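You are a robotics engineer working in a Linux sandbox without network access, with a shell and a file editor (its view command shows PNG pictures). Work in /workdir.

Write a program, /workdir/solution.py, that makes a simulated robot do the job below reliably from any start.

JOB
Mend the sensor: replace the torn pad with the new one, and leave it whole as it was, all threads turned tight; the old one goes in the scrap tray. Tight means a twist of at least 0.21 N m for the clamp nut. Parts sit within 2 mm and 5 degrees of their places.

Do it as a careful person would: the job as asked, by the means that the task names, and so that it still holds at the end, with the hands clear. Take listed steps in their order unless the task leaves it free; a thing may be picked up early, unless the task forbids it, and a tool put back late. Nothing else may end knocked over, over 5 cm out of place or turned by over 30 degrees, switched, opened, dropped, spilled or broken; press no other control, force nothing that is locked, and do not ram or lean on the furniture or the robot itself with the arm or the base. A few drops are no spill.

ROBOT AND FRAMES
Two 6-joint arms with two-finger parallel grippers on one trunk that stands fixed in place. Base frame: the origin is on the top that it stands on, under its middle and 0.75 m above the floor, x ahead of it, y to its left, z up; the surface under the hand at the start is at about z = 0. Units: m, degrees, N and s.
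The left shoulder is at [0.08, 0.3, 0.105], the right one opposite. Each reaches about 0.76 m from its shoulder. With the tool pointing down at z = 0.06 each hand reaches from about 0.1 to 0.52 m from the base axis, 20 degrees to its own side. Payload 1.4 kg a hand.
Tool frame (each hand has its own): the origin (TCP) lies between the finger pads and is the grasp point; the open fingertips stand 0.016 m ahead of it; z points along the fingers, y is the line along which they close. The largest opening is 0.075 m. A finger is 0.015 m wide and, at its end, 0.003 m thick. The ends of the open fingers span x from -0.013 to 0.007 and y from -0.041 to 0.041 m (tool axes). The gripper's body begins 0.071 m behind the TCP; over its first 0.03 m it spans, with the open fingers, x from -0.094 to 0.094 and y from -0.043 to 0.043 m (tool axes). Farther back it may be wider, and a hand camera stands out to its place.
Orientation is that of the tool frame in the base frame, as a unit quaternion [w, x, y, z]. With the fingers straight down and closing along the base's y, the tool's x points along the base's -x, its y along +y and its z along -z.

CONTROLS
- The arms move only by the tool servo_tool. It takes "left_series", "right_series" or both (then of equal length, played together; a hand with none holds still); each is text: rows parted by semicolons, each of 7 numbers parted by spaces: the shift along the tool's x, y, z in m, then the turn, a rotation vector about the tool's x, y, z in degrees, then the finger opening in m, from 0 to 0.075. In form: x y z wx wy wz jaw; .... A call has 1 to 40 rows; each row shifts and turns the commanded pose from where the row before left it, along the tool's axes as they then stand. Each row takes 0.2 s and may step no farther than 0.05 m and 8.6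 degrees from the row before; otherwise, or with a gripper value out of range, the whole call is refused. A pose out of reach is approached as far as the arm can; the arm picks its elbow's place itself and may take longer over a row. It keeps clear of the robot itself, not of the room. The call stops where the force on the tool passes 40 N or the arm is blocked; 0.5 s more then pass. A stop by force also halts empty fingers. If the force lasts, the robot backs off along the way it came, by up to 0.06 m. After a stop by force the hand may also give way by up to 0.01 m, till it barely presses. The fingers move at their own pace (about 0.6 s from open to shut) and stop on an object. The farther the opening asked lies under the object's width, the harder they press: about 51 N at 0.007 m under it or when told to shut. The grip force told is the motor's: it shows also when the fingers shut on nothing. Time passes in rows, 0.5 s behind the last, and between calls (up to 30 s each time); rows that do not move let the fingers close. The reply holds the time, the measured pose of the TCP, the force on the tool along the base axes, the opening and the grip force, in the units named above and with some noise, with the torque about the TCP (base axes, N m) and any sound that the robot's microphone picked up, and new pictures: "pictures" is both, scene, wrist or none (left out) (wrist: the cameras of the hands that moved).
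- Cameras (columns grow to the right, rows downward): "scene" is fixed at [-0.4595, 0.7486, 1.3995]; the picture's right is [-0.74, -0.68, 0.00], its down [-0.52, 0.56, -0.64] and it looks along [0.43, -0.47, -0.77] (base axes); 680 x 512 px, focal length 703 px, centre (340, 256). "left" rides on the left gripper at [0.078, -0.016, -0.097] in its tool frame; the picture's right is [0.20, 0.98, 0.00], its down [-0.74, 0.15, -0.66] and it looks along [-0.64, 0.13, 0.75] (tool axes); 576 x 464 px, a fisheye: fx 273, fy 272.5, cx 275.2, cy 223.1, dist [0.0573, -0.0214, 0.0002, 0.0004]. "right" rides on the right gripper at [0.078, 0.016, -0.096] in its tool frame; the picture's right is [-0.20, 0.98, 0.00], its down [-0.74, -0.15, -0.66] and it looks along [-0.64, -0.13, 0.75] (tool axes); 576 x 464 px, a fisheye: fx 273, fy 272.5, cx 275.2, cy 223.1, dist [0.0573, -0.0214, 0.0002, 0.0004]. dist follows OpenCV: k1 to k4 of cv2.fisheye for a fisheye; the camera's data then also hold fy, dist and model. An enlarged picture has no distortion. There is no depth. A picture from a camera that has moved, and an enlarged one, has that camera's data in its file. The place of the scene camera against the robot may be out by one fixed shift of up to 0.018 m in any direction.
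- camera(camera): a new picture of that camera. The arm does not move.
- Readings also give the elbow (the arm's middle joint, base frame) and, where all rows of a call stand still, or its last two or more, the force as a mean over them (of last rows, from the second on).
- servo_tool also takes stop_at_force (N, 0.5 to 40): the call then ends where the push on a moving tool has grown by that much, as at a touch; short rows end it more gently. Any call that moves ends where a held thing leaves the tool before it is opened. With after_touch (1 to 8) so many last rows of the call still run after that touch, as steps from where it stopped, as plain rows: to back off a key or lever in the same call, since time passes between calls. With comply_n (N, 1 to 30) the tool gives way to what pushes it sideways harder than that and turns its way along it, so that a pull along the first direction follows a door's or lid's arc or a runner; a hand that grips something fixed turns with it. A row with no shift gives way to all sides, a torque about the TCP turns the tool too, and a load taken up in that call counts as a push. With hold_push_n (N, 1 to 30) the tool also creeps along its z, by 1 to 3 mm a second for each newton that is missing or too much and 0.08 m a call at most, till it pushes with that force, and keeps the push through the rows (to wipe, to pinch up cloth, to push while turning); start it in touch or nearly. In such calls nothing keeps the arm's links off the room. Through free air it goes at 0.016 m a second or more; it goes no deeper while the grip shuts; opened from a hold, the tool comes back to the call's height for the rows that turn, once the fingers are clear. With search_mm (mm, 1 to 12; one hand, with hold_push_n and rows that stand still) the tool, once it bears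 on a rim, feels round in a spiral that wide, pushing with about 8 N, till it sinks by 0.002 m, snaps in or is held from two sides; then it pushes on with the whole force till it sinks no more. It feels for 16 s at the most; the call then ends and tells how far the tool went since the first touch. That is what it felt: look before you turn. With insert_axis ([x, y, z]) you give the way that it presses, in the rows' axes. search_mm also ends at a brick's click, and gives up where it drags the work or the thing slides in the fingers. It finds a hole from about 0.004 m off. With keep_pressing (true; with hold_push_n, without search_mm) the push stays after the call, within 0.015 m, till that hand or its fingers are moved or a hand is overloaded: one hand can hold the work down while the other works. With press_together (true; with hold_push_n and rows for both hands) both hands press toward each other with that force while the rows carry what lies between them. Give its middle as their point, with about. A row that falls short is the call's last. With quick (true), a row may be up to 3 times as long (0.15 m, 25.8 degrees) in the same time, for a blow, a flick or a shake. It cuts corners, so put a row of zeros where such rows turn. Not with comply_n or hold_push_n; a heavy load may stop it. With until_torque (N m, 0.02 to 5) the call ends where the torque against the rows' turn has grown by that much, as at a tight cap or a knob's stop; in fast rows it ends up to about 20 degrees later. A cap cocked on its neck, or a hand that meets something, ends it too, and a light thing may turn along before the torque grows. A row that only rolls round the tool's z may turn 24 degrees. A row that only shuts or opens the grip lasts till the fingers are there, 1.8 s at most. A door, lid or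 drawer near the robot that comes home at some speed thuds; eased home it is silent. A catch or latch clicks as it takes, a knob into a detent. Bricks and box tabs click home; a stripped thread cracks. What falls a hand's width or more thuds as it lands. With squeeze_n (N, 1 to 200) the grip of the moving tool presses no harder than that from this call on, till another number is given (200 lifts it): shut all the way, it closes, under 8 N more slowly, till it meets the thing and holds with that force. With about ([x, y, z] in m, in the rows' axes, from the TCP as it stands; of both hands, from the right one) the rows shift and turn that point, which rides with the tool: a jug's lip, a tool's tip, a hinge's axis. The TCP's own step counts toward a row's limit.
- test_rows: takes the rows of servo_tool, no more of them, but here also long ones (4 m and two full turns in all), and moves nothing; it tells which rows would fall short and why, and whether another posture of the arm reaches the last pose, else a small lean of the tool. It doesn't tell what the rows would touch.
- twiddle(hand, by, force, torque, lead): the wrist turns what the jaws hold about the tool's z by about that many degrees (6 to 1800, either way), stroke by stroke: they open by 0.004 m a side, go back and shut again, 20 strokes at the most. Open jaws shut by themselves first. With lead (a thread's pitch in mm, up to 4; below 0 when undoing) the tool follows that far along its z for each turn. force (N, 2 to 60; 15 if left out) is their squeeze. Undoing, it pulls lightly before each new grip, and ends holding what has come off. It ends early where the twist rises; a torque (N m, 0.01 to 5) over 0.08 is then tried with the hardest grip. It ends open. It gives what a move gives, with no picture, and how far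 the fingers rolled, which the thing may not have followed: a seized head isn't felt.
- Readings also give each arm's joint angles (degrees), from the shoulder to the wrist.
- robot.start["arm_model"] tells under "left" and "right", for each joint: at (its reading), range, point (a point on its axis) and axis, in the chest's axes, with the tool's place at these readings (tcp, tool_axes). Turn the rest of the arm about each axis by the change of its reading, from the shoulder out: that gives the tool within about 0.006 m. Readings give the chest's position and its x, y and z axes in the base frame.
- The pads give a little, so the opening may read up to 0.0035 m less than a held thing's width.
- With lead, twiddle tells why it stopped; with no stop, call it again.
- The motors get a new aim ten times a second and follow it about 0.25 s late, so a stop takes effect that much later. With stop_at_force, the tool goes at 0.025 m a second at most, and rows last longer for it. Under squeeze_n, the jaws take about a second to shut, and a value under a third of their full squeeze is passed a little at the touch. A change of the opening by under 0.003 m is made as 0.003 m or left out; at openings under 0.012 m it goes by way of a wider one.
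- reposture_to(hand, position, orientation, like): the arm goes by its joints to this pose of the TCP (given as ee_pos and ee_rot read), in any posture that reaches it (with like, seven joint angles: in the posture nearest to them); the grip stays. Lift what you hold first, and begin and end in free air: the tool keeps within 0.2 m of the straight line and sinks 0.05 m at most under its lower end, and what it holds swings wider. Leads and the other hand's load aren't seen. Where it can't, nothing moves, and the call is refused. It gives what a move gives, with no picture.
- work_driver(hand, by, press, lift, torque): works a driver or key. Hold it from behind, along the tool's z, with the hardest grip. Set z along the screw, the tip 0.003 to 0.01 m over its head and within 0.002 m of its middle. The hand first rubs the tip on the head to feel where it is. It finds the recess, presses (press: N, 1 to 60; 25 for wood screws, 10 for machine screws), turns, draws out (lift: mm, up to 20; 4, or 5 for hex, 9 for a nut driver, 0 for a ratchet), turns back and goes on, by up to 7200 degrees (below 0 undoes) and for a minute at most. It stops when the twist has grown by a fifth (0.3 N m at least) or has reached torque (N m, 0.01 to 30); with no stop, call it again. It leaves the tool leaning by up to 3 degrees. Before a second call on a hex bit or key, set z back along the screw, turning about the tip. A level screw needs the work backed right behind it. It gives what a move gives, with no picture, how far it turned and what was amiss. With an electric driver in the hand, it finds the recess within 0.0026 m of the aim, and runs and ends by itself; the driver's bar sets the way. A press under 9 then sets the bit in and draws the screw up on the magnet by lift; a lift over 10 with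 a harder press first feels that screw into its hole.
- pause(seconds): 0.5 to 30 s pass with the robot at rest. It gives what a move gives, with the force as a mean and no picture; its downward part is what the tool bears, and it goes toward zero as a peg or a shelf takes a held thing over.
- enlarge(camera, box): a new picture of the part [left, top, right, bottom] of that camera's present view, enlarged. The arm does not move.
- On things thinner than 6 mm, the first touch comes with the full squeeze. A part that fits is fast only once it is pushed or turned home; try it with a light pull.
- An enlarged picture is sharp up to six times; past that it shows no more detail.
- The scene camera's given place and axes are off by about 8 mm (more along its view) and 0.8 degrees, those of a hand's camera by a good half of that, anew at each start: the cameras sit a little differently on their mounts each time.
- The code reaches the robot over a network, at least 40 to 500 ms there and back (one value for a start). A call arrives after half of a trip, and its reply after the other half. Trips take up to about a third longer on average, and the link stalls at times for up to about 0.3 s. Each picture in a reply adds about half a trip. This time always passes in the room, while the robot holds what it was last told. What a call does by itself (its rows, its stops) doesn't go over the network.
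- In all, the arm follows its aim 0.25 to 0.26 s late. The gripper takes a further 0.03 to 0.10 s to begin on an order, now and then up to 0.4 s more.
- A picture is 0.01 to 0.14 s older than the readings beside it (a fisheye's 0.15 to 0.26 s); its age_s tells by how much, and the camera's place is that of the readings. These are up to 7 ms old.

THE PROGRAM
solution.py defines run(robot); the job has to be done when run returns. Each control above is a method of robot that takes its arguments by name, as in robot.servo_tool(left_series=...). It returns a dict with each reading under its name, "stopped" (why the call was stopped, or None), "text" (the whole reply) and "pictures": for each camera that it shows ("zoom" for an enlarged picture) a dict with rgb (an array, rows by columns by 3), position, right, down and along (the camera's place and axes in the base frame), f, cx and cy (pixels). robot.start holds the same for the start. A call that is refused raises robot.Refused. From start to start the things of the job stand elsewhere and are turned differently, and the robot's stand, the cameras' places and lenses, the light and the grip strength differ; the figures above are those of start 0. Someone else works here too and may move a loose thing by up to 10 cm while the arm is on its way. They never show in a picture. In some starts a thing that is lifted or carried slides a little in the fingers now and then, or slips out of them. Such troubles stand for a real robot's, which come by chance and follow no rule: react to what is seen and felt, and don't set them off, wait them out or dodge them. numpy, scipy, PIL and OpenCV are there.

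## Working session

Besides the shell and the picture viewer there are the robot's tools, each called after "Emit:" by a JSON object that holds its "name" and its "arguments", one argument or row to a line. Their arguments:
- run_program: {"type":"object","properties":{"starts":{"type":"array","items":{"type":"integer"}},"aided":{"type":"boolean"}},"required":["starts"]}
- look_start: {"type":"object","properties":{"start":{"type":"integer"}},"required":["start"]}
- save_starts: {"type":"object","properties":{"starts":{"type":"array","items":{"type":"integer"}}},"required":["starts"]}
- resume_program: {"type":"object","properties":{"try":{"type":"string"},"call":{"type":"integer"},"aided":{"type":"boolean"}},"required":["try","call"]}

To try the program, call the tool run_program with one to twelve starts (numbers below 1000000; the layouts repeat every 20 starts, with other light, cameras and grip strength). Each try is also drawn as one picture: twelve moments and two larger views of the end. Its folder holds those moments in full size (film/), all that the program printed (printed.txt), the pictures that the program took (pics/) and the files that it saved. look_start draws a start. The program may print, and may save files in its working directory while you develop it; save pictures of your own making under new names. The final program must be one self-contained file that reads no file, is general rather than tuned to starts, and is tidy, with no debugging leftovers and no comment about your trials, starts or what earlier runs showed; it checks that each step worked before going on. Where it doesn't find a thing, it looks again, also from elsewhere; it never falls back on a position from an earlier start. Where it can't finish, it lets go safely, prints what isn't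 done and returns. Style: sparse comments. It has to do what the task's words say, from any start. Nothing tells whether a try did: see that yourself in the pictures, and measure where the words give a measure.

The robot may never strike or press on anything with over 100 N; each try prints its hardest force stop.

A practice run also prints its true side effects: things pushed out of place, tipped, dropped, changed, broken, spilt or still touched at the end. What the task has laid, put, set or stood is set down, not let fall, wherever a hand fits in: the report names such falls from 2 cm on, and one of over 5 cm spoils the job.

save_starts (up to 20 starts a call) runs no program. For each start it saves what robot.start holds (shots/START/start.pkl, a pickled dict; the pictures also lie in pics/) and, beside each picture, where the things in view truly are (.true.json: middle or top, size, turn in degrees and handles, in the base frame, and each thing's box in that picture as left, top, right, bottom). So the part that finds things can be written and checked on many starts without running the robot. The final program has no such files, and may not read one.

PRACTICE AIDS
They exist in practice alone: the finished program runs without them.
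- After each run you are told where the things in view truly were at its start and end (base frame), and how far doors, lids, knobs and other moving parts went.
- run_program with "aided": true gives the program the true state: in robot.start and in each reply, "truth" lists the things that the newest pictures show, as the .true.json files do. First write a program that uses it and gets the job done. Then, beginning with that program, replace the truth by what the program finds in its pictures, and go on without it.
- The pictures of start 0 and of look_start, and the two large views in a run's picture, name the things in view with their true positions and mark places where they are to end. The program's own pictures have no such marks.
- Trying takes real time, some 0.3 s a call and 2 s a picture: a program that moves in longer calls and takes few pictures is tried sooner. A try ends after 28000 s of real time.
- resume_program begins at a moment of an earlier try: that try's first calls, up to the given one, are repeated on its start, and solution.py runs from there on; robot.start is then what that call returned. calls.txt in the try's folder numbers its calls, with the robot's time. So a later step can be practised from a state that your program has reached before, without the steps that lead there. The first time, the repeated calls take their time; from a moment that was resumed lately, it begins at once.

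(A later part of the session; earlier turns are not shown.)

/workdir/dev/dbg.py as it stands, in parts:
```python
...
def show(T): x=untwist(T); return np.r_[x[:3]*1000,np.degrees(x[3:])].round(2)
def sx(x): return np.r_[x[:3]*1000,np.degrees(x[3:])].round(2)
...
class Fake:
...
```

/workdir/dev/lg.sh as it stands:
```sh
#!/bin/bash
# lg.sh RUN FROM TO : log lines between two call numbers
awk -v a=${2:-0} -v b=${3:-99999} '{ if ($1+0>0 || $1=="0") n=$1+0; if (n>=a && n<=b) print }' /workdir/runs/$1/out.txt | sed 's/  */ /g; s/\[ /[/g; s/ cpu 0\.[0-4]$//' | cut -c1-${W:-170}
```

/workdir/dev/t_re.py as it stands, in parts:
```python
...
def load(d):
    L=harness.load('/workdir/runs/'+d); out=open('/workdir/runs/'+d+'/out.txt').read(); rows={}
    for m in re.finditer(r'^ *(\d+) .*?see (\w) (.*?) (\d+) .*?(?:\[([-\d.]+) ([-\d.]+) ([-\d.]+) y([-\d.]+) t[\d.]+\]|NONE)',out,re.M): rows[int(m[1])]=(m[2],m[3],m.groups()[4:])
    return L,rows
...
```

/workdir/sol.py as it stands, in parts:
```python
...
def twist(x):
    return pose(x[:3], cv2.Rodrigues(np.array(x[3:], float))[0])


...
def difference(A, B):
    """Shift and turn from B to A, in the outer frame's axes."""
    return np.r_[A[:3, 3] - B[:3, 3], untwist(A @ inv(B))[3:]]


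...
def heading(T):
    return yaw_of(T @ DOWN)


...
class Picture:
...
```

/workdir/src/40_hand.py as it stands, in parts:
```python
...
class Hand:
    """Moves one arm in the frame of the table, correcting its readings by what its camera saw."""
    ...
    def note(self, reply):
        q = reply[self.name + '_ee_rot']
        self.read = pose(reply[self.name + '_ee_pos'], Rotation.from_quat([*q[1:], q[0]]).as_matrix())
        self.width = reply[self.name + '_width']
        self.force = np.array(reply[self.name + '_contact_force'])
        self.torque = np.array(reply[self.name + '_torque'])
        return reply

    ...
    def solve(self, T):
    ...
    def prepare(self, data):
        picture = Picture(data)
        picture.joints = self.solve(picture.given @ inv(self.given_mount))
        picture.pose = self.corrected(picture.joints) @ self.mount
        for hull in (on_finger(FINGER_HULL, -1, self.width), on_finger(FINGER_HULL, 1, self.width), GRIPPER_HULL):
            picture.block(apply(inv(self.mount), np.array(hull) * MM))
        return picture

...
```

```bash
cd /workdir; W=175 dev/lg.sh 017_start6 334 470 | sed 's/clamp //g; s/ M \[.*//; s/ cpu.*//'
```

```text
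 334 685.3 see l sensor 6 q 0.84 n 277 innov [-0.8 0.2 0.4 -0.1 -0.1 -0. ] [331.9 -83.5 0.4 y50.8 t0.1]
 336 688.7 see l new pad 4 innov [0.3 -0.2 0.1 -0. -0. -0. ] [332.4 -81.8 50.5 y50.8 t0.5]
 337 688.7 see l sensor 6 q 0.84 n 276 innov [-1.1 0.4 -0.3 0. 0. -0.1] [331.4 -83.6 -0.3 y50.7 t0.0]
 343 698.4 settle [329.3 -80.5 75.1 y140.5 t14.8] 0.00035 -> at [329.9 -79.8 75.2 y-39.4 t14.9] lag [-2.1 0.8 1.3 0.5 -0. 0.1] w 38.7 F [5.4 -7.8 0.7]
 350 707.9 feel -1 0.0125 0.0015 -> True at [329.0 -79.2 69.5 y-39.4 t14.8] lag [-1.2 0.1 -3.5 0.5 -0.2 0.2] w 39.0 F [3.2 -4.7 7.4]
 351 707.9 see l new pad 4 innov [0.4 -0.6 1.2 6.5 -0.1 -0.2] [331.3 -80.4 44.7 y50.8 t6.5]
 352 707.9 see l sensor 6 q 0.83 n 270 innov [0.3 -0.1 -0.6 0.1 -0.1 0.1] [332.7 -82.7 -0.6 y50.9 t0.1]
 353 726.9 seek -> at [331.2 -76.8 66.7 y-38.4 t19.7] lag [0. 0. 0. 0. 0. 0.] w 38.7 F [-5.8 2.4 0.4]
 355 729.5 feel -1 0.0125 0.0015 -> True at [331.2 -77.1 66.2 y-38.4 t19.6] lag [-0. 0.3 -2.5 0.1 -0.1 0. ] w 38.7 F [-0.8 -3.4 6.6]
 356 729.5 see l new pad 4 innov [0.3 -0.2 2.3 0.6 0.5 -0.4] [334.0 -80.0 43.7 y50.9 t3.3]
 357 729.5 see l sensor 6 q 0.78 n 246 innov [2.2 0.5 -1.2 0.3 -0.3 0.1] [333.5 -80.5 -1.2 y51.0 t0.4]
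Looking again: the new pad does not go in
 357 729.5 fit new pad
 357 729.5 insert new pad (left,right)
 359 733.7 see l new pad 4 innov [0.4 0.1 0.8 -0.3 -0.1 -0. ] [329.2 -69.4 72.8 y50.4 t3.9]
 360 733.7 see l sensor 6 q 0.83 n 247 innov [-3.1 -0.4 2.3 -0.5 0.3 -0.3] [330.9 -86.2 2.3 y50.5 t0.6]
 362 737.6 see l new pad 4 innov [0.2 -0.8 0.2 -0.2 -0. -0. ] [331.2 -78.8 51.5 y50.0 t2.4]
 363 737.6 see l sensor 6 q 0.82 n 256 innov [-0.5 -0.3 0.2 -0. 0. 0.1] [332.3 -83.6 0.2 y51.0 t0.0]
 365 741.0 see l new pad 4 innov [0. 1.5 1.4 0.5 -0.2 0.1] [332.2 -79.1 52.4 y50.2 t2.3]
 366 741.0 see l sensor 6 q 0.82 n 261 innov [1.1 -0.2 -0.7 0.1 -0. 0.1] [333.3 -82.2 -0.7 y51.0 t0.1]
 372 751.4 settle [330.6 -81.3 70.5 y140.7 t22.5] 0.00035 -> at [331.1 -81.9 70.2 y-39.1 t22.6] lag [-2.8 1.2 -0.2 -1. 0.8 0.3] w 38.7 F [-0.2 0.4 -1.4]
 375 755.4 feel -1 0.0125 0.0015 -> True at [330.7 -81.6 68.9 y-38.9 t22.8] lag [-2.4 0.9 -3.4 -0.8 1. 0.1] w 38.7 F [2.1 -4. 7.2]
 376 755.4 see l new pad 4 innov [1. -0.3 -1.8 -1.3 -0.1 -0.2] [333.7 -83.0 45.6 y50.8 t1.5]
 377 755.4 see l sensor 6 q 0.75 n 238 innov [0.4 0.3 -0.8 0.1 0. 0. ] [332.4 -82.4 -0.8 y50.9 t0.1]
 378 774.6 seek -> at [328.7 -83.7 66.2 y-39.1 t21.2] lag [0. 0. 0. 0. 0. 0.] w 38.5 F [-3.7 9.7 9.1]
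 379 775.9 feel -1 0.0125 0.0015 -> True at [328.8 -84.4 66.3 y-38.8 t21.2] lag [-0.1 0.7 -1.5 0.1 0.1 -0.3] w 38.5 F [-4.6 8.1 8.9]
 380 775.9 see l new pad 4 innov [0. -1.8 1.9 -5.9 -0.3 0.1] [333.6 -87.8 44.7 y51.1 t5.9]
 381 775.9 see l sensor 6 q 0.82 n 259 innov [-2.1 0. -1. -0. -0. -0.1] [331.1 -84.6 -1.0 y50.7 t0.0]
Looking again: the new pad does not go in
 381 775.9 fit new pad
 381 775.9 insert new pad (left,right)
 383 780.5 see l new pad 4 innov [0.3 -1. -0.4 -0.4 -0.1 0.1] [340.0 -89.2 75.0 y51.5 t2.1]
 384 780.5 see l sensor 6 q 0.84 n 286 innov [2.6 -0.7 1.8 0. 0.1 0.1] [334.6 -81.4 1.8 y50.9 t0.1]
 386 784.4 see l new pad 4 innov [-0.1 -0.4 0. -0. -0.1 -0.1] [331.1 -82.8 49.5 y51.4 t0.6]
 387 784.4 see l sensor 6 q 0.83 n 266 innov [-1.1 0.3 0.6 -0.1 0.1 -0.1] [331.5 -83.8 0.6 y50.8 t0.2]
 389 787.9 see l new pad 4 innov [-0.1 -0.6 -0.1 -0.2 -0.1 -0. ] [331.8 -82.8 48.8 y51.3 t0.7]
 390 787.9 see l sensor 6 q 0.85 n 274 innov [-0.6 0.1 -0.2 0. -0. -0.1] [332.0 -83.3 -0.2 y50.7 t0.0]
 396 797.3 settle [329.4 -80.6 71.3 y140.9 t15.2] 0.00035 -> at [330.5 -81.6 71.1 y-39.1 t15.4] lag [-0.7 3.5 -2. 0.9 1.1 -0.9] w 38.5 F [-3.1 5. -1. ]
 402 805.1 feel -1 0.0125 0.0015 -> True at [329.7 -80.1 64.0 y-39.2 t15.0] lag [0.1 2.1 -3.8 0.7 0.8 -0.8] w 38.5 F [4.3 -4.7 8.2]
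 403 805.1 see l new pad 4 innov [0.3 0.4 0.7 -0.1 -0.2 0.1] [332.6 -82.1 42.3 y50.7 t0.1]
 404 805.1 see l sensor 6 q 0.85 n 268 innov [0.3 0.4 -0.9 0.1 -0.1 -0. ] [332.3 -82.3 -0.9 y50.8 t0.2]
 404 805.1 release left
 408 812.1 see l sensor 6 q 0.85 n 300 innov [-0.4 -0.1 0.3 -0. -0. -0. ] [332.3 -83.3 0.3 y50.8 t0.1]
 409 812.1 see l new pad 8 innov [-0.3 0.4 0.7 0.1 0.1 -0.2] [332.0 -83.0 43.7 y50.6 t0.1]
 409 812.1 inspect left new pad -> True 
 409 812.1 fit frame
 409 812.1 insert frame (left,right)
 409 812.1 plan frame (left,right) ([332.4 -83.0 47.5 y50.8 t0.0],[332.4 -83.0 47.5 y-129.2 t0.0]) -> (right,0,0) 
 409 812.1 take frame right 0 0
 414 825.4 see r frame 8 q 0.98 n 238 innov [0. 1.2 -0. -0.2 0.1 0.2] [235.1 -494.8 0.6 y-59.9 t1.6]
 416 828.3 see r frame 8 q 0.97 n 255 innov [0.1 0.5 -0.4 0.1 -0.1 0.1] [235.6 -494.6 0.2 y-59.8 t1.5]
 421 836.5 settle [236.0 -494.4 18.2 y120.2 t1.5] 0.0008 -> at [235.6 -494.6 17.6 y-59.8 t1.8] lag [0.2 -3. 1.2 -0.6 -0.1 0.2] w 70.7 F [-1.6 0.1 -2. ]
 422 837.8 grip 50.0 at [235.9 -494.6 17.7 y-59.8 t1.8] lag [-0.1 -3. 1. -0.4 -0.1 0.2] w 53.5 F [0.1 -0.5 -0.2]
 426 847.6 see r frame 4 q 0.95 n 201 innov [-1.8 0.7 0.1 -0.2 0. 0.1] [331.2 -84.6 81.6 y50.3 t0.1]
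 427 847.6 see r sensor 6 q 0.97 n 174 innov [0.2 0.9 -0.1 0.3 0.2 0.2] [331.5 -82.2 -0.1 y51.0 t0.3]
 429 850.9 see r frame 4 q 0.94 n 197 innov [-0.6 1. -0.1 0.2 -0. -0.1] [332.4 -82.7 74.0 y50.1 t0.4]
 430 850.9 see r sensor 6 q 0.97 n 142 innov [0.2 0.7 0. 0.2 0.1 -0. ] [331.8 -82.4 0.0 y50.8 t0.2]
 432 854.0 see r frame 4 q 0.99 n 209 innov [-0.6 1. 0.1 -0.1 0.2 0.1] [332.2 -83.1 68.9 y50.2 t0.4]
 433 854.0 see r sensor 6 q 0.97 n 142 innov [-0. 0.1 0.2 0. 0. 0. ] [332.3 -82.9 0.2 y50.8 t0.0]
 439 863.4 settle [333.0 -82.3 82.9 y-129.1 t0.2] 0.00035 -> at [333.5 -81.6 83.4 y50.7 t0.1] lag [-2.8 -2. -1.3 -0.4 0.3 -0.4] w 53.5 F [0.8 1. 0. ]
 441 866.0 feel -1 0.025 0.0015 -> True at [332.4 -82.4 81.8 y50.7 t0.2] lag [-1.6 -1.2 -2.7 -0.2 0.1 -0.4] w 53.5 F [4.1 4.1 6.9]
 442 866.0 see r frame 4 q 0.98 n 224 innov [-0.5 0.8 -0. 0.2 -0.3 0.1] [330.8 -82.9 64.9 y50.7 t0.3]
 443 866.0 see r sensor 6 q 0.97 n 162 innov [-0.3 -1. 0.1 -0.1 -0.2 -0.2] [333.2 -83.8 0.1 y50.6 t0.2]
Looking again: the right arm was stopped: stopped in row 2 (right hand): it sank and bears again, or is held from two sides; the commanded pose is now the measured one
 444 879.4 fit frame
 444 879.4 insert frame (left,right)
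 446 881.5 see r frame 4 q 0.97 n 203 innov [-0.4 0.8 0.4 -0.3 -0.9 0.1] [332.4 -81.2 76.4 y51.4 t0.9]
 447 881.5 see r sensor 6 q 0.97 n 145 innov [-0.5 0.2 0.7 -0.3 -0. 0.1] [332.2 -83.4 0.7 y50.9 t0.3]
 449 884.6 see r frame 4 q 0.96 n 201 innov [-0.3 1.1 -0.2 0.2 -0. -0.1] [330.9 -82.7 72.7 y51.0 t0.6]
 450 884.6 see r sensor 6 q 0.97 n 144 innov [0.7 -0.1 -0.9 0.1 0.2 -0. ] [332.8 -82.6 -0.9 y50.8 t0.2]
 452 887.7 see r frame 4 q 0.97 n 204 innov [-0.6 0.8 -0.4 0. 0. -0.1] [331.3 -82.4 70.3 y51.0 t0.6]
 453 887.7 see r sensor 6 q 0.97 n 159 innov [-0.2 -0. 0. 0.1 -0.1 0. ] [332.3 -83.1 0.0 y50.8 t0.1]
 459 897.4 settle [333.1 -82.2 82.7 y-129.0 t0.7] 0.00035 -> at [333.6 -82.5 82.5 y50.9 t0.8] lag [-1. 1. 1.7 0.1 -0.1 0.1] w 53.5 F [-3.1 -2.3 -3.2]
 464 904.1 feel -1 0.025 0.0015 -> True at [332.6 -82.2 77.9 y51.0 t0.8] lag [0.1 0.7 -1.2 0.1 -0.1 -0. ] w 53.5 F [4.4 3.9 7. ]
 465 904.1 see r frame 4 q 0.97 n 203 innov [-0.5 1. -0. 0. -0. 0.1] [330.8 -82.7 61.2 y51.0 t0.1]
 466 904.1 see r sensor 6 q 0.97 n 162 innov [0.2 0.7 0.1 0.1 -0. 0. ] [332.0 -82.4 0.1 y50.9 t0.1]
Looking again: the right arm was stopped: stopped in row 2 (right hand): it sank and bears again, or is held from two sides; the commanded pose is now the measured one
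 467 917.1 fit frame
 467 917.1 insert frame (left,right)
 469 919.3 see r frame 4 q 0.96 n 202 innov [-0.3 1. -0.2 -0.1 -0.9 -0.1] [332.9 -80.7 74.7 y51.0 t1.1]
 470 919.3 see r sensor 6 q 0.96 n 146 innov [-0.7 -0.3 0.8 -0.2 0. 0. ] [332.4 -83.8 0.8 y50.8 t0.2]
```

```bash
cd /workdir; cat > dev/t_lag.py <<'E'
import sys; sys.path[:0]=['/workdir/dev','/workdir']
from t_re import *
for d in sys.argv[1:]:
    L=harness.load('/workdir/runs/'+d); print(d)
    for name in ('left','right'):
        H=Hand(Fake(L[0][2]),name); cmd=H.read; D=[]; lag=[]; ok=True; prev=H.solve(cmd)
        for c,kw,r in L[1:]:
            if name+'_ee_pos' in r: H.note(r)
            if c in('enlarge','camera') and kw['camera']==name:
                if c=='camera': D.append(show(inv(H.read)@Picture(r['pictures'][name]).given@inv(H.given_mount)))
                else: D.append(show(inv(H.read)@H.prepare(r['pictures']['zoom']).given@inv(H.given_mount)))
            if c=='servo_tool' and name+'_series' in kw and ok:
                if r['stopped'] or 'hold_push_n' in kw: ok=False; continue
                for row in kw[name+'_series'].split(';'):
                    x=np.array(row.split(),float); cmd=cmd@twist(np.r_[x[:3],x[3:6]*DEG])
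                q=H.solve(cmd); 
                if abs(H.force).max()<7 and H.width>.04: lag.append(np.r_[(q-H.solve(H.read))/DEG,(q-prev)/DEG])
                prev=q
        D=np.array(D); lag=np.array(lag)
        print(name,'pic-read',np.median(D,0),'sd',D.std(0))
        print('   lag+',np.array([np.median(lag[lag[:,6+j]>2,j]) for j in range(6)]),'lag-',np.array([np.median(lag[lag[:,6+j]<-2,j]) for j in range(6)]),len(lag))
E
python3 dev/t_lag.py 017_start6 017_start21 017_start28 017_start12 014_start1 2>&1 | grep -v -i warn; python3 - <<'E'
import sys; sys.path[:0]=['/workdir/dev','/workdir']
import harness
L=harness.load('/workdir/runs/017_start6')
print({k:v for k,v in L[442][2].items() if k not in('pictures','truth','text')}); print({k:v for k,v in L[442][2]['pictures']['zoom'].items() if k!='rgb'}); print(L[441][2]['right_ee_pos'],L[441][2]['right_ee_rot'])
E
```

```text
  return _methods._mean(a, axis=axis, dtype=dtype,
  ret = ret.dtype.type(ret / rcount)
017_start6
left pic-read [-0.43  0.23 -0.11 -0.06 -0.13  0.04] sd [0.17 0.19 0.22 0.04 0.07 0.05]
   lag+ [-0.02  0.1  -0.05 -0.09 -0.18  0.49] lag- [ 0.05  0.1   0.21 -0.57 -0.35 -0.35] 16
right pic-read [ 0.32  0.8   0.18 -0.01 -0.01  0.02] sd [0.65 0.39 0.23 0.06 0.06 0.15]
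   lag+ [ 0.01  0.13  0.25 -0.32   nan  0.76] lag- [-0.04  0.24  0.14 -0.72   nan -0.75] 165
017_start21
left pic-read [ 0.12  0.06  0.39 -0.09  0.01 -0.08] sd [0.19 0.26 0.21 0.07 0.09 0.2 ]
   lag+ [ 0.18  0.06  0.58 -0.13   nan  0.63] lag- [-0.04 -0.39  0.33 -0.68   nan -0.26] 154
right pic-read [-0.42  0.83 -0.21  0.13  0.09 -0.06] sd [0.31 0.55 0.17 0.06 0.07 0.04]
   lag+ [-0.01  0.08 -0.18  0.31   nan  0.52] lag- [ 0.02  0.11  0.02 -0.6  -0.45 -0.65] 16
017_start28
left pic-read [ 0.17  0.   -0.01 -0.03  0.1   0.09] sd [0.34 0.24 0.25 0.07 0.08 0.05]
   lag+ [-0.14  0.23 -0.2   0.58  0.02  0.34] lag- [-0.02  0.05 -0.5  -0.44  0.32 -0.96] 20
right pic-read [ 0.21 -0.99  0.07  0.08  0.09 -0.09] sd [0.56 0.67 0.17 0.08 0.06 0.11]
   lag+ [ 0.1  -0.16  0.44 -0.04   nan  0.95] lag- [ 0.13 -0.29  0.58 -0.82   nan -0.83] 180
017_start12
left pic-read [-0.34  0.05 -0.02 -0.06 -0.02  0.02] sd [0.31 0.38 0.21 0.05 0.06 0.25]
   lag+ [-0.09  0.06  0.17  0.19   nan  0.45] lag- [-0.26 -0.05 -0.07 -0.63 -0.43 -0.78] 104
right pic-read [-0.89  1.12  0.17 -0.04 -0.09 -0.01] sd [0.57 0.77 0.17 0.06 0.05 0.18]
   lag+ [0.12 0.1  0.07 0.17  nan 0.89] lag- [ 0.31  0.05 -0.03 -0.33 -0.2  -0.8 ] 112
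014_start1
left pic-read [-0.07 -0.39  0.03 -0.02 -0.08 -0.08] sd [0.22 0.24 0.18 0.06 0.06 0.1 ]
   lag+ [ 0.09 -0.11  0.91 -0.16   nan  1.09] lag- [ 0.02 -0.67  0.64 -0.7    nan -0.38] 223
right pic-read [-0.58 -0.31  0.04  0.07 -0.08 -0.04] sd [0.48 0.5  0.14 0.05 0.08 0.05]
   lag+ [ 0.13  0.2  -0.04  0.02   nan  0.53] lag- [ 0.28  0.19 -0.07 -0.35 -0.25 -0.49] 29
{'stopped': None, '1.39 times; it has an f, cx and cy of its own': ''}
{'position': array([ 0.2605, -0.141 ,  0.1829]), 'right': array([-0.6401,  0.7684, -0.003 ]), 'down': array([0.5949, 0.4981, 0.6309]), 'along': array([ 0.4862,  0.402 , -0.7758]), 'f': 378.8, 'cx': 284.7, 'cy': 351.3, 'age_s': 0.199}
[0.3201, -0.0913, 0.0834] [-0.016, -0.434, 0.901, -0.006]
```

```bash
cd /workdir; cat > /tmp/v.py <<'E'
import sys; sys.path[:0]=['/workdir/dev','/workdir']
from t_re import *
for d,name in (('017_start6','right'),('017_start12','right'),('017_start21','left')):
    L=harness.load('/workdir/runs/'+d); H=Hand(Fake(L[0][2]),name); R=[]
    for n,(c,kw,r) in enumerate(L):
        if n==0: continue
        if name+'_ee_pos' in r: H.note(r)
        if c in('enlarge',) and kw['camera']==name: R.append((n,H.read,Picture(r['pictures']['zoom']).given))
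    A=np.vstack([np.c_[T[:3,:3],np.eye(3)] for n,T,G in R]); b=np.concatenate([G[:3,3]-T[:3,3] for n,T,G in R])
    x=np.linalg.lstsq(A,b,rcond=None)[0]; print(d,'mount',x[:3]*1000,'given',H.given_mount[:3,3]*1000,'base',x[3:]*1000,'res',(A@x-b).reshape(-1,3).std(0)*1000)
    for n,T,G in R[40:54]: print(n,'head %.0f'%heading(T),(T[:3,3]*1000).round(0),sx(difference(G@inv(H.given_mount),T)))
E
python3 /tmp/v.py
```

```text
017_start6 mount [ 78.33  16.56 -96.95] given [ 78.74  15.34 -97.05] base [-0.23 -0.86 -0.12] res [0.3  0.21 0.22]
269 head -60 [ 224. -494.   43.] [ 0.46 -0.82 -0.13 -0.02  0.02 -0.01]
273 head 51 [320. -94. 117.] [-1.13  0.05 -0.12 -0.03 -0.    0.03]
274 head 51 [320. -94. 117.] [-1.14  0.03 -0.14 -0.04  0.01  0.03]
276 head 51 [321. -93.  91.] [-1.03  0.03 -0.17  0.04 -0.09 -0.01]
277 head 51 [321. -93.  91.] [-1.06  0.01 -0.19  0.03 -0.08 -0.01]
292 head -59 [ 315. -326.   69.] [ 0.17 -1.16 -0.16 -0.06 -0.02  0.04]
294 head -59 [ 316. -322.   69.] [ 0.52 -0.68 -0.16 -0.07 -0.02  0.  ]
309 head -59 [ 319. -320.   53.] [ 0.76 -0.57 -0.12 -0.09  0.05 -0.  ]
312 head -3 [ 300. -321.  119.] [ 0.07  0.12 -0.26 -0.03  0.02  0.07]
313 head -3 [ 300. -321.  119.] [ 0.07  0.13 -0.26 -0.02  0.02  0.08]
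414 head -59 [ 224. -493.   66.] [ 0.41 -0.92 -0.11 -0.11  0.07 -0.1 ]
416 head -59 [ 225. -494.   41.] [ 0.46 -0.99 -0.2  -0.01 -0.05  0.03]
426 head 51 [321. -94. 100.] [-1.17 -0.23 -0.53 -0.07 -0.01 -0.01]
427 head 51 [321. -94. 100.] [-1.19 -0.34 -0.54 -0.08 -0.01 -0.  ]
017_start12 mount [ 78.27  16.22 -93.45] given [ 78.98  15.78 -97.21] base [-0.83 -0.34  3.44] res [0.26 0.28 0.18]
471 head 122 [161. -31.  92.] [-2.05 -0.18 -0.28  0.01  0.01 -0.08]
473 head 122 [160. -32.  88.] [-1.82  0.26 -0.14  0.04  0.09  0.01]
474 head 122 [160. -32.  88.] [-1.82  0.26 -0.25  0.03  0.08  0.01]
484 head 123 [159. -31.  84.] [-1.89 -0.1  -0.17 -0.01  0.11  0.04]
485 head 123 [159. -31.  84.] [-1.89 -0.1  -0.17 -0.01  0.1   0.05]
488 head 122 [159. -31.  96.] [-2.13 -0.09 -0.16  0.02  0.14  0.06]
489 head 122 [159. -31.  96.] [-2.13  0.02 -0.15  0.03  0.14  0.06]
491 head 122 [159. -32.  92.] [-1.78  0.24 -0.56  0.11  0.1   0.03]
492 head 122 [159. -32.  92.] [-1.87  0.24 -0.66  0.11  0.1   0.02]
494 head 122 [158. -30.  87.] [-2.07  0.04 -0.11  0.06  0.13  0.04]
495 head 122 [158. -30.  87.] [-2.07  0.02 -0.12  0.05  0.13  0.04]
509 head 121 [162. -32.  79.] [-1.62 -0.03 -0.33 -0.03  0.1   0.01]
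510 head 121 [162. -32.  79.] [-1.44 -0.08 -0.29 -0.06  0.06  0.01]
514 head 122 [158. -34.  67.] [-1.88  0.32 -0.09  0.04  0.11  0.01]
017_start21 mount [ 78.32 -16.26 -96.5 ] given [ 78.06 -16.14 -96.4 ] base [ 0.07 -0.34 -0.57] res [0.33 0.31 0.19]
264 head 30 [216. 391.  43.] [-0.37 -0.21 -0.19  0.14 -0.    0.14]
309 head 37 [332. 248.  79.] [-0.35 -0.16 -0.41  0.03  0.02  0.13]
311 head 36 [336. 245.  53.] [-0.16 -0.08 -0.26  0.19 -0.09  0.09]
318 head -76 [271.  50. 108.] [-0.06  0.22 -0.6   0.04 -0.09  0.06]
319 head -76 [271.  50. 108.] [-0.07  0.24 -0.61  0.05 -0.08  0.06]
321 head -76 [270.  50.  83.] [ 0.16  0.22 -0.32  0.03 -0.13  0.09]
322 head -76 [270.  50.  83.] [ 0.14  0.23 -0.34  0.04 -0.12  0.08]
324 head -76 [270.  49.  78.] [ 0.34 -0.02 -0.53  0.05 -0.16  0.15]
325 head -76 [270.  49.  78.] [ 0.34 -0.01 -0.54  0.06 -0.16  0.15]
337 head -75 [271.  50.  71.] [ 0.11  0.17 -0.47  0.12 -0.11  0.06]
338 head -75 [271.  50.  71.] [ 0.12  0.17 -0.46  0.12 -0.11  0.06]
342 head -75 [272.  50.  97.] [-0.08 -0.19 -0.59  0.02 -0.1   0.04]
343 head -75 [272.  50.  97.] [-0.05 -0.31 -0.46  0.01 -0.11  0.05]
347 head 29 [212. 394.  68.] [-0.27  0.21 -0.21  0.11 -0.1   0.09]
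```

```bash
cd /workdir; cat > dev/t_rel.py <<'E'
"""relative pose of the held part after each descent, in the hand's heading axes"""
import sys,re,numpy as np
P=r'\[([-\d.]+) ([-\d.]+) ([-\d.]+) y([-\d.]+) t([\d.]+)\]'
for d in sys.argv[2:]:
    out=open('/workdir/runs/'+d+'/out.txt').read(); res=[]
    for m in re.finditer(r'feel -1 .*?at '+P+r'.*\n *(\d+).*see (\w) (.*?'+sys.argv[1]+r'.*?) 4 .*'+P+r'.*\n.*see \w sensor.*'+P,out):
        g=m.groups(); h=np.radians(float(g[3])); a=np.array(g[8:13],float); s=np.array(g[13:18],float); x=a-s
        if 'nut' in g[7]:
            k=46*(1 if '+' in g[7] else -1); x[:2]-=k*np.array([np.cos(np.radians(s[3])),np.sin(np.radians(s[3]))]); x[3]=0
        res.append('%s%s(%.1f %.1f z%.1f y%.1f t%.0f)'%(g[5],g[6],x[0]*np.cos(h)+x[1]*np.sin(h),-x[0]*np.sin(h)+x[1]*np.cos(h),x[2],(x[3]+90)%180-90,a[4]))
    print(d[:3],d[9:],' '.join(res))
E
for p in frame pad nut; do python3 dev/t_rel.py $p $(cd runs; ls -d 014* 017*); done
```

```text
014 1 395l(-0.8 -0.2 z60.2 y0.4 t0) 409l(-0.9 -0.7 z47.5 y-0.3 t0)
014 10 381r(-0.3 -0.3 z61.1 y-0.1 t0) 388r(-0.9 0.3 z60.9 y-0.7 t1) 400r(-0.5 0.0 z48.2 y-0.7 t0)
014 4 397l(-1.1 -0.4 z61.1 y0.4 t0) 411l(-1.1 -0.5 z48.1 y0.0 t0)
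014 8 378r(1.5 -0.4 z65.2 y0.2 t1) 384r(1.2 0.1 z65.1 y-0.2 t1) 392r(-0.1 0.3 z59.7 y-0.4 t4) 405r(-0.4 0.3 z47.4 y-0.8 t1)
017 11 413l(-0.3 -0.6 z47.8 y-0.2 t0)
017 12 484r(1.0 1.7 z64.8 y0.4 t0) 509r(-0.0 0.1 z60.0 y-0.1 t0) 514r(-0.6 -0.0 z49.2 y0.2 t4) 537r(-0.8 0.7 z60.9 y0.1 t0) 568r(0.5 0.6 z47.5 y0.1 t0)
017 21 376l(-0.6 1.1 z61.9 y0.3 t3) 381l(-0.2 2.6 z61.5 y2.2 t3) 401l(-2.1 -1.5 z64.3 y-0.1 t0) 425l(-0.8 0.2 z60.1 y0.1 t0) 430l(0.2 0.3 z57.8 y0.7 t5) 450l(-1.4 -1.2 z64.0 y-0.1 t0) 475l(-0.8 0.3 z60.1 y0.1 t0) 481l(-0.3 -0.3 z53.0 y-1.0 t2) 552l(-0.9 0.4 z61.0 y0.3 t0) 563l(-0.7 -0.2 z48.1 y-0.2 t1)
017 24 
017 28 413r(-0.4 -0.4 z60.8 y0.4 t0) 439r(-0.7 -0.6 z60.7 y0.0 t1) 472r(-0.8 -0.4 z48.0 y0.4 t1)
017 6 442r(-0.8 2.4 z64.8 y0.1 t0) 465r(-1.0 0.7 z61.1 y0.1 t0) 488r(-0.9 0.5 z60.9 y0.2 t0) 512r(-1.0 0.6 z60.8 y0.0 t0) 516r(-0.5 0.4 z60.0 y0.1 t2) 532r(-1.7 1.9 z64.7 y-0.2 t0) 556r(-0.9 0.7 z60.6 y0.0 t0) 561r(-0.9 0.4 z59.9 y0.0 t3) 581r(-2.1 -0.1 z64.9 y-0.2 t0) 586r(-0.7 0.5 z60.3 y0.4 t2) 608r(-1.2 0.8 z61.0 y0.2 t0) 632r(-0.8 0.8 z61.2 y0.1 t0) 657r(-0.7 0.7 z60.7 y-0.1 t0) 662r(-0.4 0.7 z60.5 y-0.2 t2)
014 1 348l(-0.6 -1.0 z46.8 y-0.1 t0) 354l(-0.1 -0.6 z43.0 y-1.1 t0)
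014 10 332l(-1.0 1.2 z47.4 y0.4 t0) 340l(-1.1 0.4 z43.6 y-0.1 t0)
014 4 357l(0.4 0.1 z43.0 y-0.1 t0)
014 8 342l(-0.1 -0.3 z43.2 y-0.1 t0)
017 11 346l(-0.6 -0.9 z43.5 y0.1 t1)
017 12 443l(-0.4 -0.0 z45.2 y-0.1 t0) 447l(0.3 -0.7 z43.4 y-0.5 t2)
017 21 337l(-0.6 -0.7 z43.2 y0.0 t0)
017 24 
017 28 375l(-0.8 -0.9 z43.2 y0.2 t0)
017 6 351l(-2.5 0.9 z45.3 y-0.1 t6) 356l(0.1 0.7 z44.9 y-0.1 t3) 376l(1.4 0.3 z46.4 y-0.1 t2) 380l(4.0 -0.9 z45.7 y0.4 t6) 403l(0.1 0.3 z43.2 y-0.1 t0)
014 1 445l(-0.4 0.5 z64.3 y0.0 t0) 450l(-2.5 -0.8 z64.4 y0.0 t0) 455l(-2.9 -1.0 z64.3 y0.0 t1) 461l(-4.8 -1.3 z64.3 y0.0 t1) 483l(2.4 0.5 z60.8 y0.0 t0) 647l(-1.1 -0.3 z63.9 y0.0 t0) 652l(-1.3 -0.2 z63.9 y0.0 t0) 657l(-2.0 -0.2 z64.0 y0.0 t1) 662l(-2.7 0.4 z63.9 y0.0 t2) 685l(-0.1 -0.7 z63.5 y0.0 t0) 690l(-0.3 -0.5 z63.6 y0.0 t0) 695l(-0.5 -0.2 z63.4 y0.0 t0) 700l(-1.5 0.2 z63.7 y0.0 t1) 723l(-0.7 -1.0 z63.3 y0.0 t0) 728l(-0.8 -0.9 z63.2 y0.0 t0)
014 10 439l(-1.9 -2.8 z62.9 y0.0 t1) 446l(-3.5 -0.1 z63.3 y0.0 t0) 452l(-5.2 0.8 z63.7 y0.0 t1) 457l(-6.8 1.5 z63.3 y0.0 t1) 472l(-0.5 -0.7 z62.9 y0.0 t1) 532r(0.9 1.5 z64.3 y0.0 t0) 539r(0.8 0.1 z61.3 y0.0 t1) 676l(-1.3 -1.0 z63.6 y0.0 t0) 682l(-1.9 -0.7 z63.9 y0.0 t0) 688l(-4.2 -0.7 z64.5 y0.0 t2) 693l(-5.5 -0.4 z64.5 y0.0 t2) 713l(-2.8 -1.4 z64.6 y0.0 t0) 719l(-3.3 -1.2 z64.4 y0.0 t1) 725l(-4.5 -1.0 z64.4 y0.0 t1) 730l(-5.8 -0.9 z64.1 y0.0 t2) 753l(-2.5 0.6 z63.9 y0.0 t0) 759l(-2.2 0.3 z64.1 y0.0 t0) 765l(-3.6 -0.4 z64.2 y0.0 t1) 770l(-5.9 -1.0 z64.0 y0.0 t0) 794l(0.4 -0.1 z61.3 y0.0 t0)
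014 4 451l(0.1 0.9 z62.6 y0.0 t0) 526l(-0.4 -0.4 z62.7 y0.0 t0)
014 8 443r(0.6 -0.6 z61.6 y0.0 t1) 571l(-0.3 -2.2 z63.2 y0.0 t0)
017 11 451l(0.8 -1.8 z64.5 y0.0 t0) 455l(-5.5 -14.1 z61.1 y0.0 t0) 478l(0.9 -2.7 z64.2 y0.0 t0) 482l(-0.3 0.1 z61.4 y0.0 t1) 627l(0.1 0.6 z61.9 y0.0 t0)
017 12 603r(-1.1 0.6 z65.2 y0.0 t0) 607r(0.2 -0.2 z62.2 y0.0 t1) 767l(0.0 0.3 z61.9 y0.0 t0)
017 21 598l(1.0 -0.6 z60.0 y0.0 t0) 741l(0.8 -0.2 z61.4 y0.0 t1)
017 24 
017 28 515r(0.3 -0.1 z62.3 y0.0 t0) 647r(-0.2 -0.1 z61.6 y0.0 t0)
017 6 
```

```bash
cd /workdir; W=165 dev/lg.sh 017_start24 316 350 | sed 's/clamp //g; s/ M \[.*//; s/ cpu.*//'; for r in 017_start21 017_start28 017_start12; do W=200 dev/lg.sh $r | grep -B3 'met something' | sed 's/clamp //g; s/ cpu.*//'; done; ls runs/017_start24/s03[2-4]*
```

```text
 316 544.1 see r torn pad 8 innov [-2. 0.2 -0.4 0.2 0.5 0.6] [321.0 -273.7 -0.3 y-0.6 t1.6]
 316 544.1 fit new pad
 316 544.1 insert new pad (left,right)
 316 544.1 plan new pad (left,right) ([227.8 170.3 43.0 y79.1 t0.0],[227.8 170.3 43.0 y-100.9 t0.0]) -> (left,90,0) 
 316 544.1 take new pad left 90 0
 320 552.4 see l new pad 8 innov [0.6 -1. -0.7 -0.6 0.2 -0.7] [326.9 468.6 -2.7 y-10.9 t1.0]
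 322 554.4 see l new pad 8 NONE
 323 554.4 see l new pad 20 NONE
Looking again: the new pad is not where it was
 323 554.4 find new pad [0.33 0.47]
 327 560.1 see l new pad 50 innov [83.8 -38.8 -11.4 0.5 1. -59.5] [417.5 507.6 -3.4 y-15.2 t1.1]
 327 560.1 fit new pad
 327 560.1 insert new pad (left,right)
 327 560.1 plan new pad (left,right) ([227.8 170.3 43.0 y79.1 t0.0],[227.8 170.3 43.0 y-100.9 t0.0]) -> (left,90,0) 
 327 560.1 take new pad left 90 0
 330 565.4 see l new pad 8 innov [0.7 0.7 -0.7 -0. -0.2 0.2] [418.5 508.0 -4.1 y-15.0 t0.9]
 332 567.4 see l new pad 8 innov [-0.4 0.9 -0.3 0.2 0. 0.1] [418.3 509.1 -4.4 y-14.9 t0.9]
 337 573.8 settle [418.7 508.9 20.6 y-104.9 t0.9] 0.0008 -> at [418.7 509.2 21.2 y75.1 t1.3] lag [-2.5 0.9 3.6 0.4 0. 0.7] w 56.6 F [2.6 1.2 -0.9]
 338 574.8 grip 36.8 at [417.6 508.9 21.6 y75.1 t1.4] lag [-1.4 1.2 3.2 0.4 -0.1 0.7] w 38.7 F [3.8 2.9 -0.7]
 342 583.2 see l new pad 4 NONE
 343 583.2 see l new pad 12 NONE
 343 583.2 park left (left)
 343 583.2 set_down left (0.3195,0.4995,0)
 347 591.3 see l new pad 4 innov [-0.9 -0.9 1. -0. 0.1 0.1] [319.6 499.9 41.2 y-29.9 t0.8]
 488 937.3 see l sensor 6 q 0.92 n 128 innov [-0.4 0.3 -0.5 0.1 -0.1 -0.2] [274.7 46.9 -0.5 y104.7 t0.2]
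 490 940.6 see l frame 4 q 0.95 n 187 innov [0.4 -0.2 1.4 1. 1.9 -0.1] [271.5 44.6 70.5 y105.2 t6.6]
 491 940.6 see l sensor 6 q 0.93 n 127 innov [-0. 0.2 0. -0.1 -0. -0.1] [275.0 47.2 0.0 y104.8 t0.1]
Looking again: the left hand met something
--
 637 1224.9 stroke left nut- -110 -> eng 3.68 at [289.5 3.8 79.5 y-161.5 t1.1] lag [-2.6 -1. 1.9 -0.9 0.7 -1.1] w 27.2 F [-0.7 0.8 -0.4] M [-0.13 -0.19 0.02]
 639 1231.0 stroke left nut- 110 -> eng 3.68 at [286.2 7.0 76.9 y55.6 t1.7] lag [0.7 -4.2 2.1 -1.7 -0.2 1.7] w 46.1 F [3.8 -1.7 3.4] M [0. 0.08 -0.11]
 640 1231.0 see l sensor 6 q 0.82 n 338 innov [-0.1 -0.1 -0.4 0.5 0.1 0.1] [274.8 46.9 -0.3 y105.0 t0.5]
Looking again: the left hand met something
 202 389.6 stroke right nut+ 110 -> eng 0.48 at [288.1 -21.5 82.7 y159.2 t0.5] lag [-0.7 3.2 0.2 0.5 -0. 1.9] w 27.0 F [2.3 3.7 1.5] M [0.19 -0.04 -0.1 ]
 204 395.3 stroke right nut+ -110 -> eng 0.48 at [286.5 -22.0 78.3 y-58.2 t0.6] lag [0.9 3.6 2.7 0.6 -0.2 -0.7] w 46.1 F [2.7 2.2 0.8] M [-0.03 0.01 0.08]
 205 395.3 see r sensor 6 q 0.81 n 261 innov [-0. 0.5 -0.1 0.1 0. -0.1] [301.8 -62.0 -0.1 y108.9 t0.1]
Looking again: the right hand met something
--
 653 1015.7 do_up nut+ right
 655 1021.9 stroke right nut+ 110 -> eng 0.61 at [284.8 -22.0 77.8 y160.1 t1.1] lag [2.6 3.7 3.1 0.9 -0.6 1. ] w 45.7 F [3.2 4.6 0.7] M [-0.06 -0.01 -0.03]
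 656 1021.9 see r sensor 6 q 0.86 n 395 innov [1.1 -2.8 2.6 -0.4 0. 1.3] [305.0 -59.8 2.6 y110.2 t0.4]
Looking again: the right hand met something
 613 1049.0 do_up nut- right
 615 1055.2 stroke right nut- 110 -> eng 0.61 at [191.5 -38.1 83.2 y171.8 t9.2] lag [-6.6 -39.6 -2.3 -9.1 1. -1. ] w 45.3 F [-0.7 10.7 2.7] M [0.01 -0.11 -0.12]
 616 1055.2 see r sensor 6 q 0.91 n 401 innov [-3.6 -0.8 2. 0.3 1.7 -0.5] [165.2 -42.0 2.0 y119.2 t1.7]
Looking again: the right hand met something
runs/017_start24/s0320.jpg
runs/017_start24/s0322.jpg
runs/017_start24/s0323.jpg
runs/017_start24/s0327.jpg
runs/017_start24/s0330.jpg
runs/017_start24/s0332.jpg
runs/017_start24/s0342.jpg
runs/017_start24/s0343.jpg
runs/017_start24/s0347.jpg
```

```bash
cd /workdir; ls; ls dev runs; wc -l src/*; cat solution.py; cat dev/build.sh dev/stub.sh dev/full.py dev/harness.py
```

```text
__pycache__
dev
pics
runs
shots
sol.py
solution.py
src
src_v1
start0
dev:
__pycache__
base.py
build.sh
bund2.py
bundle.py
dbg.py
e1.py
e2.py
e3.py
e4.py
e5.py
e6.py
e7.py
e8.py
ed.py
ex.py
fing.py
full.py
geo1.py
geo2.pkl
geo2.py
geo3.pkl
geo3.py
harness.py
kin1.py
kin2.py
lag.py
lay.py
lg.sh
m0.png
m1.png
m2.png
m3.png
mont.py
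sight.pkl
stub.sh
sum.sh
t_feel.py
t_fing.py
t_fl.py
t_ins.py
t_lag.py
t_nut.py
t_pad.py
t_pad2.py
t_plan.py
t_re.py
t_rel.py
t_search.py
t_sq.py
t_turn.py
vis.py
z.png

runs:
002_start1
003_start1
004_start1
004_start19
005_start16
006_start4
007_start1
008_start1
009_start1
010_start1
011_start1
012_start1
013_start1
013_start10
014_start1
014_start10
014_start4
014_start8
015_start4
016_start4
017_start11
017_start12
017_start21
017_start24
017_start28
017_start6
   93 src/10_geometry.py
  226 src/20_vision.py
   61 src/30_models.py
  135 src/35_search.py
  280 src/40_hand.py
  199 src/50_things.py
  584 src/60_job.py
 1578 total
import sys
sys.path[:0]=['/workdir/dev','/workdir']
import harness, full
def run(robot): harness.go(robot,full.run)
#!/bin/bash
cat /workdir/src/[0-9]*.py > /workdir/sol.py
#!/bin/bash
# stub.sh MODULE [RUN CALL]
A=""; [ -n "$2" ] && A=",'$2',$3"
cat > /workdir/solution.py <<F
import sys
sys.path[:0]=['/workdir/dev','/workdir']
import harness, $1
def run(robot): harness.go(robot,$1.run$A)
F
"""Dev only: runs sol.Job with tracing."""
import sol, functools, time, cv2, numpy as np
from dbg import *
R=[None]; D=[0]; LAST=[]; N=[0]
def name(a):
    if isinstance(a,(sol.Thing,sol.Hand)): return a.name+(('+' if a.seat[0,3]>0 else '-') if isinstance(a,sol.Nut) else '')
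    if isinstance(a,np.ndarray) and a.shape==(4,4): return '[%.1f %.1f %.1f y%.1f t%.1f]'%(*a[:3,3]*1000,yaw_of(a),tilt_of(a))
    if isinstance(a,np.ndarray): return str(a.round(3))
    if isinstance(a,(list,tuple)): return '('+','.join(name(x) for x in a[:3])+')' if len(a)<4 else '(..)'
    if isinstance(a,(float,np.floating)): return '%.4g'%a
    if isinstance(a,sol.Picture): return 'pic'
    return str(a)
def log(*a): print('%4d %6.1f'%(R[0].n,R[0].clock),' '*D[0]+' '.join(str(x) for x in a))
def st(h): return 'at %s lag %s w %.1f F %s M %s'%(name(h.pose@DOWN),sx(difference(h.aim,h.pose)).round(1),h.width*1000,h.force,h.torque)
def trace(cls,n,before=True,after=None):
    f=getattr(cls,n)
    @functools.wraps(f)
    def g(self,*a,**k):
        if before: log(n,*[name(x) for x in a])
        D[0]+=1
        try: r=f(self,*a,**k)
        finally: D[0]-=1
        if after: log(n,*([] if before else [name(x) for x in a]),'->',name(r) if r is not None else '',after(self,a,r))
        return r
    setattr(cls,n,g)
for n in 'find take park set_down insert undo do_up start_thread wake remove scrap fit fasten leave release find_room check'.split():
    if hasattr(sol.Job,n): trace(sol.Job,n)
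for n in 'plan inspect comes_off hand_for'.split(): trace(sol.Job,n,False,lambda s,a,r:'')
trace(sol.Job,'stroke',False,lambda s,a,r:'eng %.2f '%a[1].engaged+st(a[0]))
for n in 'feel settle wiggle seek'.split(): trace(sol.Hand,n,False,lambda s,a,r:st(s))
trace(sol.Hand,'find_fingers',False,lambda s,a,r:show(inv(s.given_mount)@s.mount))
_grip=sol.Hand.grip
def grip(s,jaw):
    _grip(s,jaw)
    if s.gripping: log('grip %.1f'%(jaw*1000),st(s))
sol.Hand.grip=grip
_init=sol.Match.__init__
def init(s,*a,**k): _init(s,*a,**k); LAST.append(s)
sol.Match.__init__=init
_see=sol.Job.see
def see(s,hand,thing,guess,doubt):
    LAST.clear(); t=time.process_time(); pic,T=_see(s,hand,thing,guess,doubt)
    m=max(LAST,key=lambda m:m.count) if LAST else None
    mid=pose((0,0,thing.shape.top))
    log('see',hand.name[0],name(thing),doubt,'q %.2f n %d'%(m.quality,m.count) if m else '','NONE' if T is None else 'innov %s'%show(inv(guess@mid)@pic.pose@T@mid).round(1),'' if T is None else name(pic.pose@T),'cpu %.1f'%(time.process_time()-t))
    im=draw(m) if m else pic.rgb.astype(np.uint8).copy()
    if not m and T is not None:
        for u in pic.project(apply(T,thing.shape.corners()[:len(thing.shape.corners())//2])): cv2.circle(im,tuple(u.round().astype(int).tolist()),2,(0,255,0),-1)
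    cv2.imwrite('s%04d.jpg'%R[0].n,im[...,::-1],[cv2.IMWRITE_JPEG_QUALITY,85])
    return pic,T
sol.Job.see=see
def run(robot):
    R[0]=robot; sol.run(robot); log('END')
"""Dev only: wraps the robot, logs every call and reply, sends prints to a file; can replay an earlier log."""
import pickle, sys, time, traceback, cv2, numpy as np, contextlib
def pack(r):
    o=dict(r); o['pictures']={}
    for k,p in (r.get('pictures') or {}).items():
        q=dict(p); q['rgb']=cv2.imencode('.png',np.ascontiguousarray(p['rgb']),[cv2.IMWRITE_PNG_COMPRESSION,1])[1]; o['pictures'][k]=q
    return o
def load(d):
    out=[]
    with open(d+'/log.pkl','rb') as f:
        while True:
            try: n,kw,r=pickle.load(f)
            except EOFError: break
            for p in r.get('pictures',{}).values(): p['rgb']=cv2.imdecode(p['rgb'],1)
            out.append((n,kw,r))
    return out
class Ended(BaseException): pass
class Proxy:
    def __init__(s,robot,script=()):
        s._r=robot; s._script=script; s.start=script[0][2] if script else robot.start
        s.Refused=robot.Refused if robot else ValueError; s._f=open('log.pkl','wb') if robot else None; s.n=0; s.clock=0
        s._log('start',{},s.start)
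    def _log(s,n,kw,r):
        if s._f: pickle.dump((n,kw,pack(r)),s._f); s._f.flush()
    def __getattr__(s,n):
        def g(**kw):
            if s.n+1<len(s._script):
                name,_,r=s._script[s.n+1]
                assert name==n,'replay differs at call %d: %s for %s'%(s.n+1,n,name)
                if s.n+2==len(s._script): print('--- live from here')
            elif s._r is None: raise Ended
            else: r=getattr(s._r,n)(**kw)
            s.n+=1; s.clock=r.get('clock',s.clock); s._log(n,kw,r); return r
        return g
def go(robot,fn,replay=None,upto=None):
    with open('out.txt','w',buffering=1) as f, contextlib.redirect_stdout(f):
        t=time.time()
        try: fn(Proxy(robot,load('/workdir/runs/'+replay)[:upto+1] if replay else ()))
        except Exception: traceback.print_exc(file=f); print('CRASH',file=sys.stderr)
        print('real %.0f s'%(time.time()-t))
```

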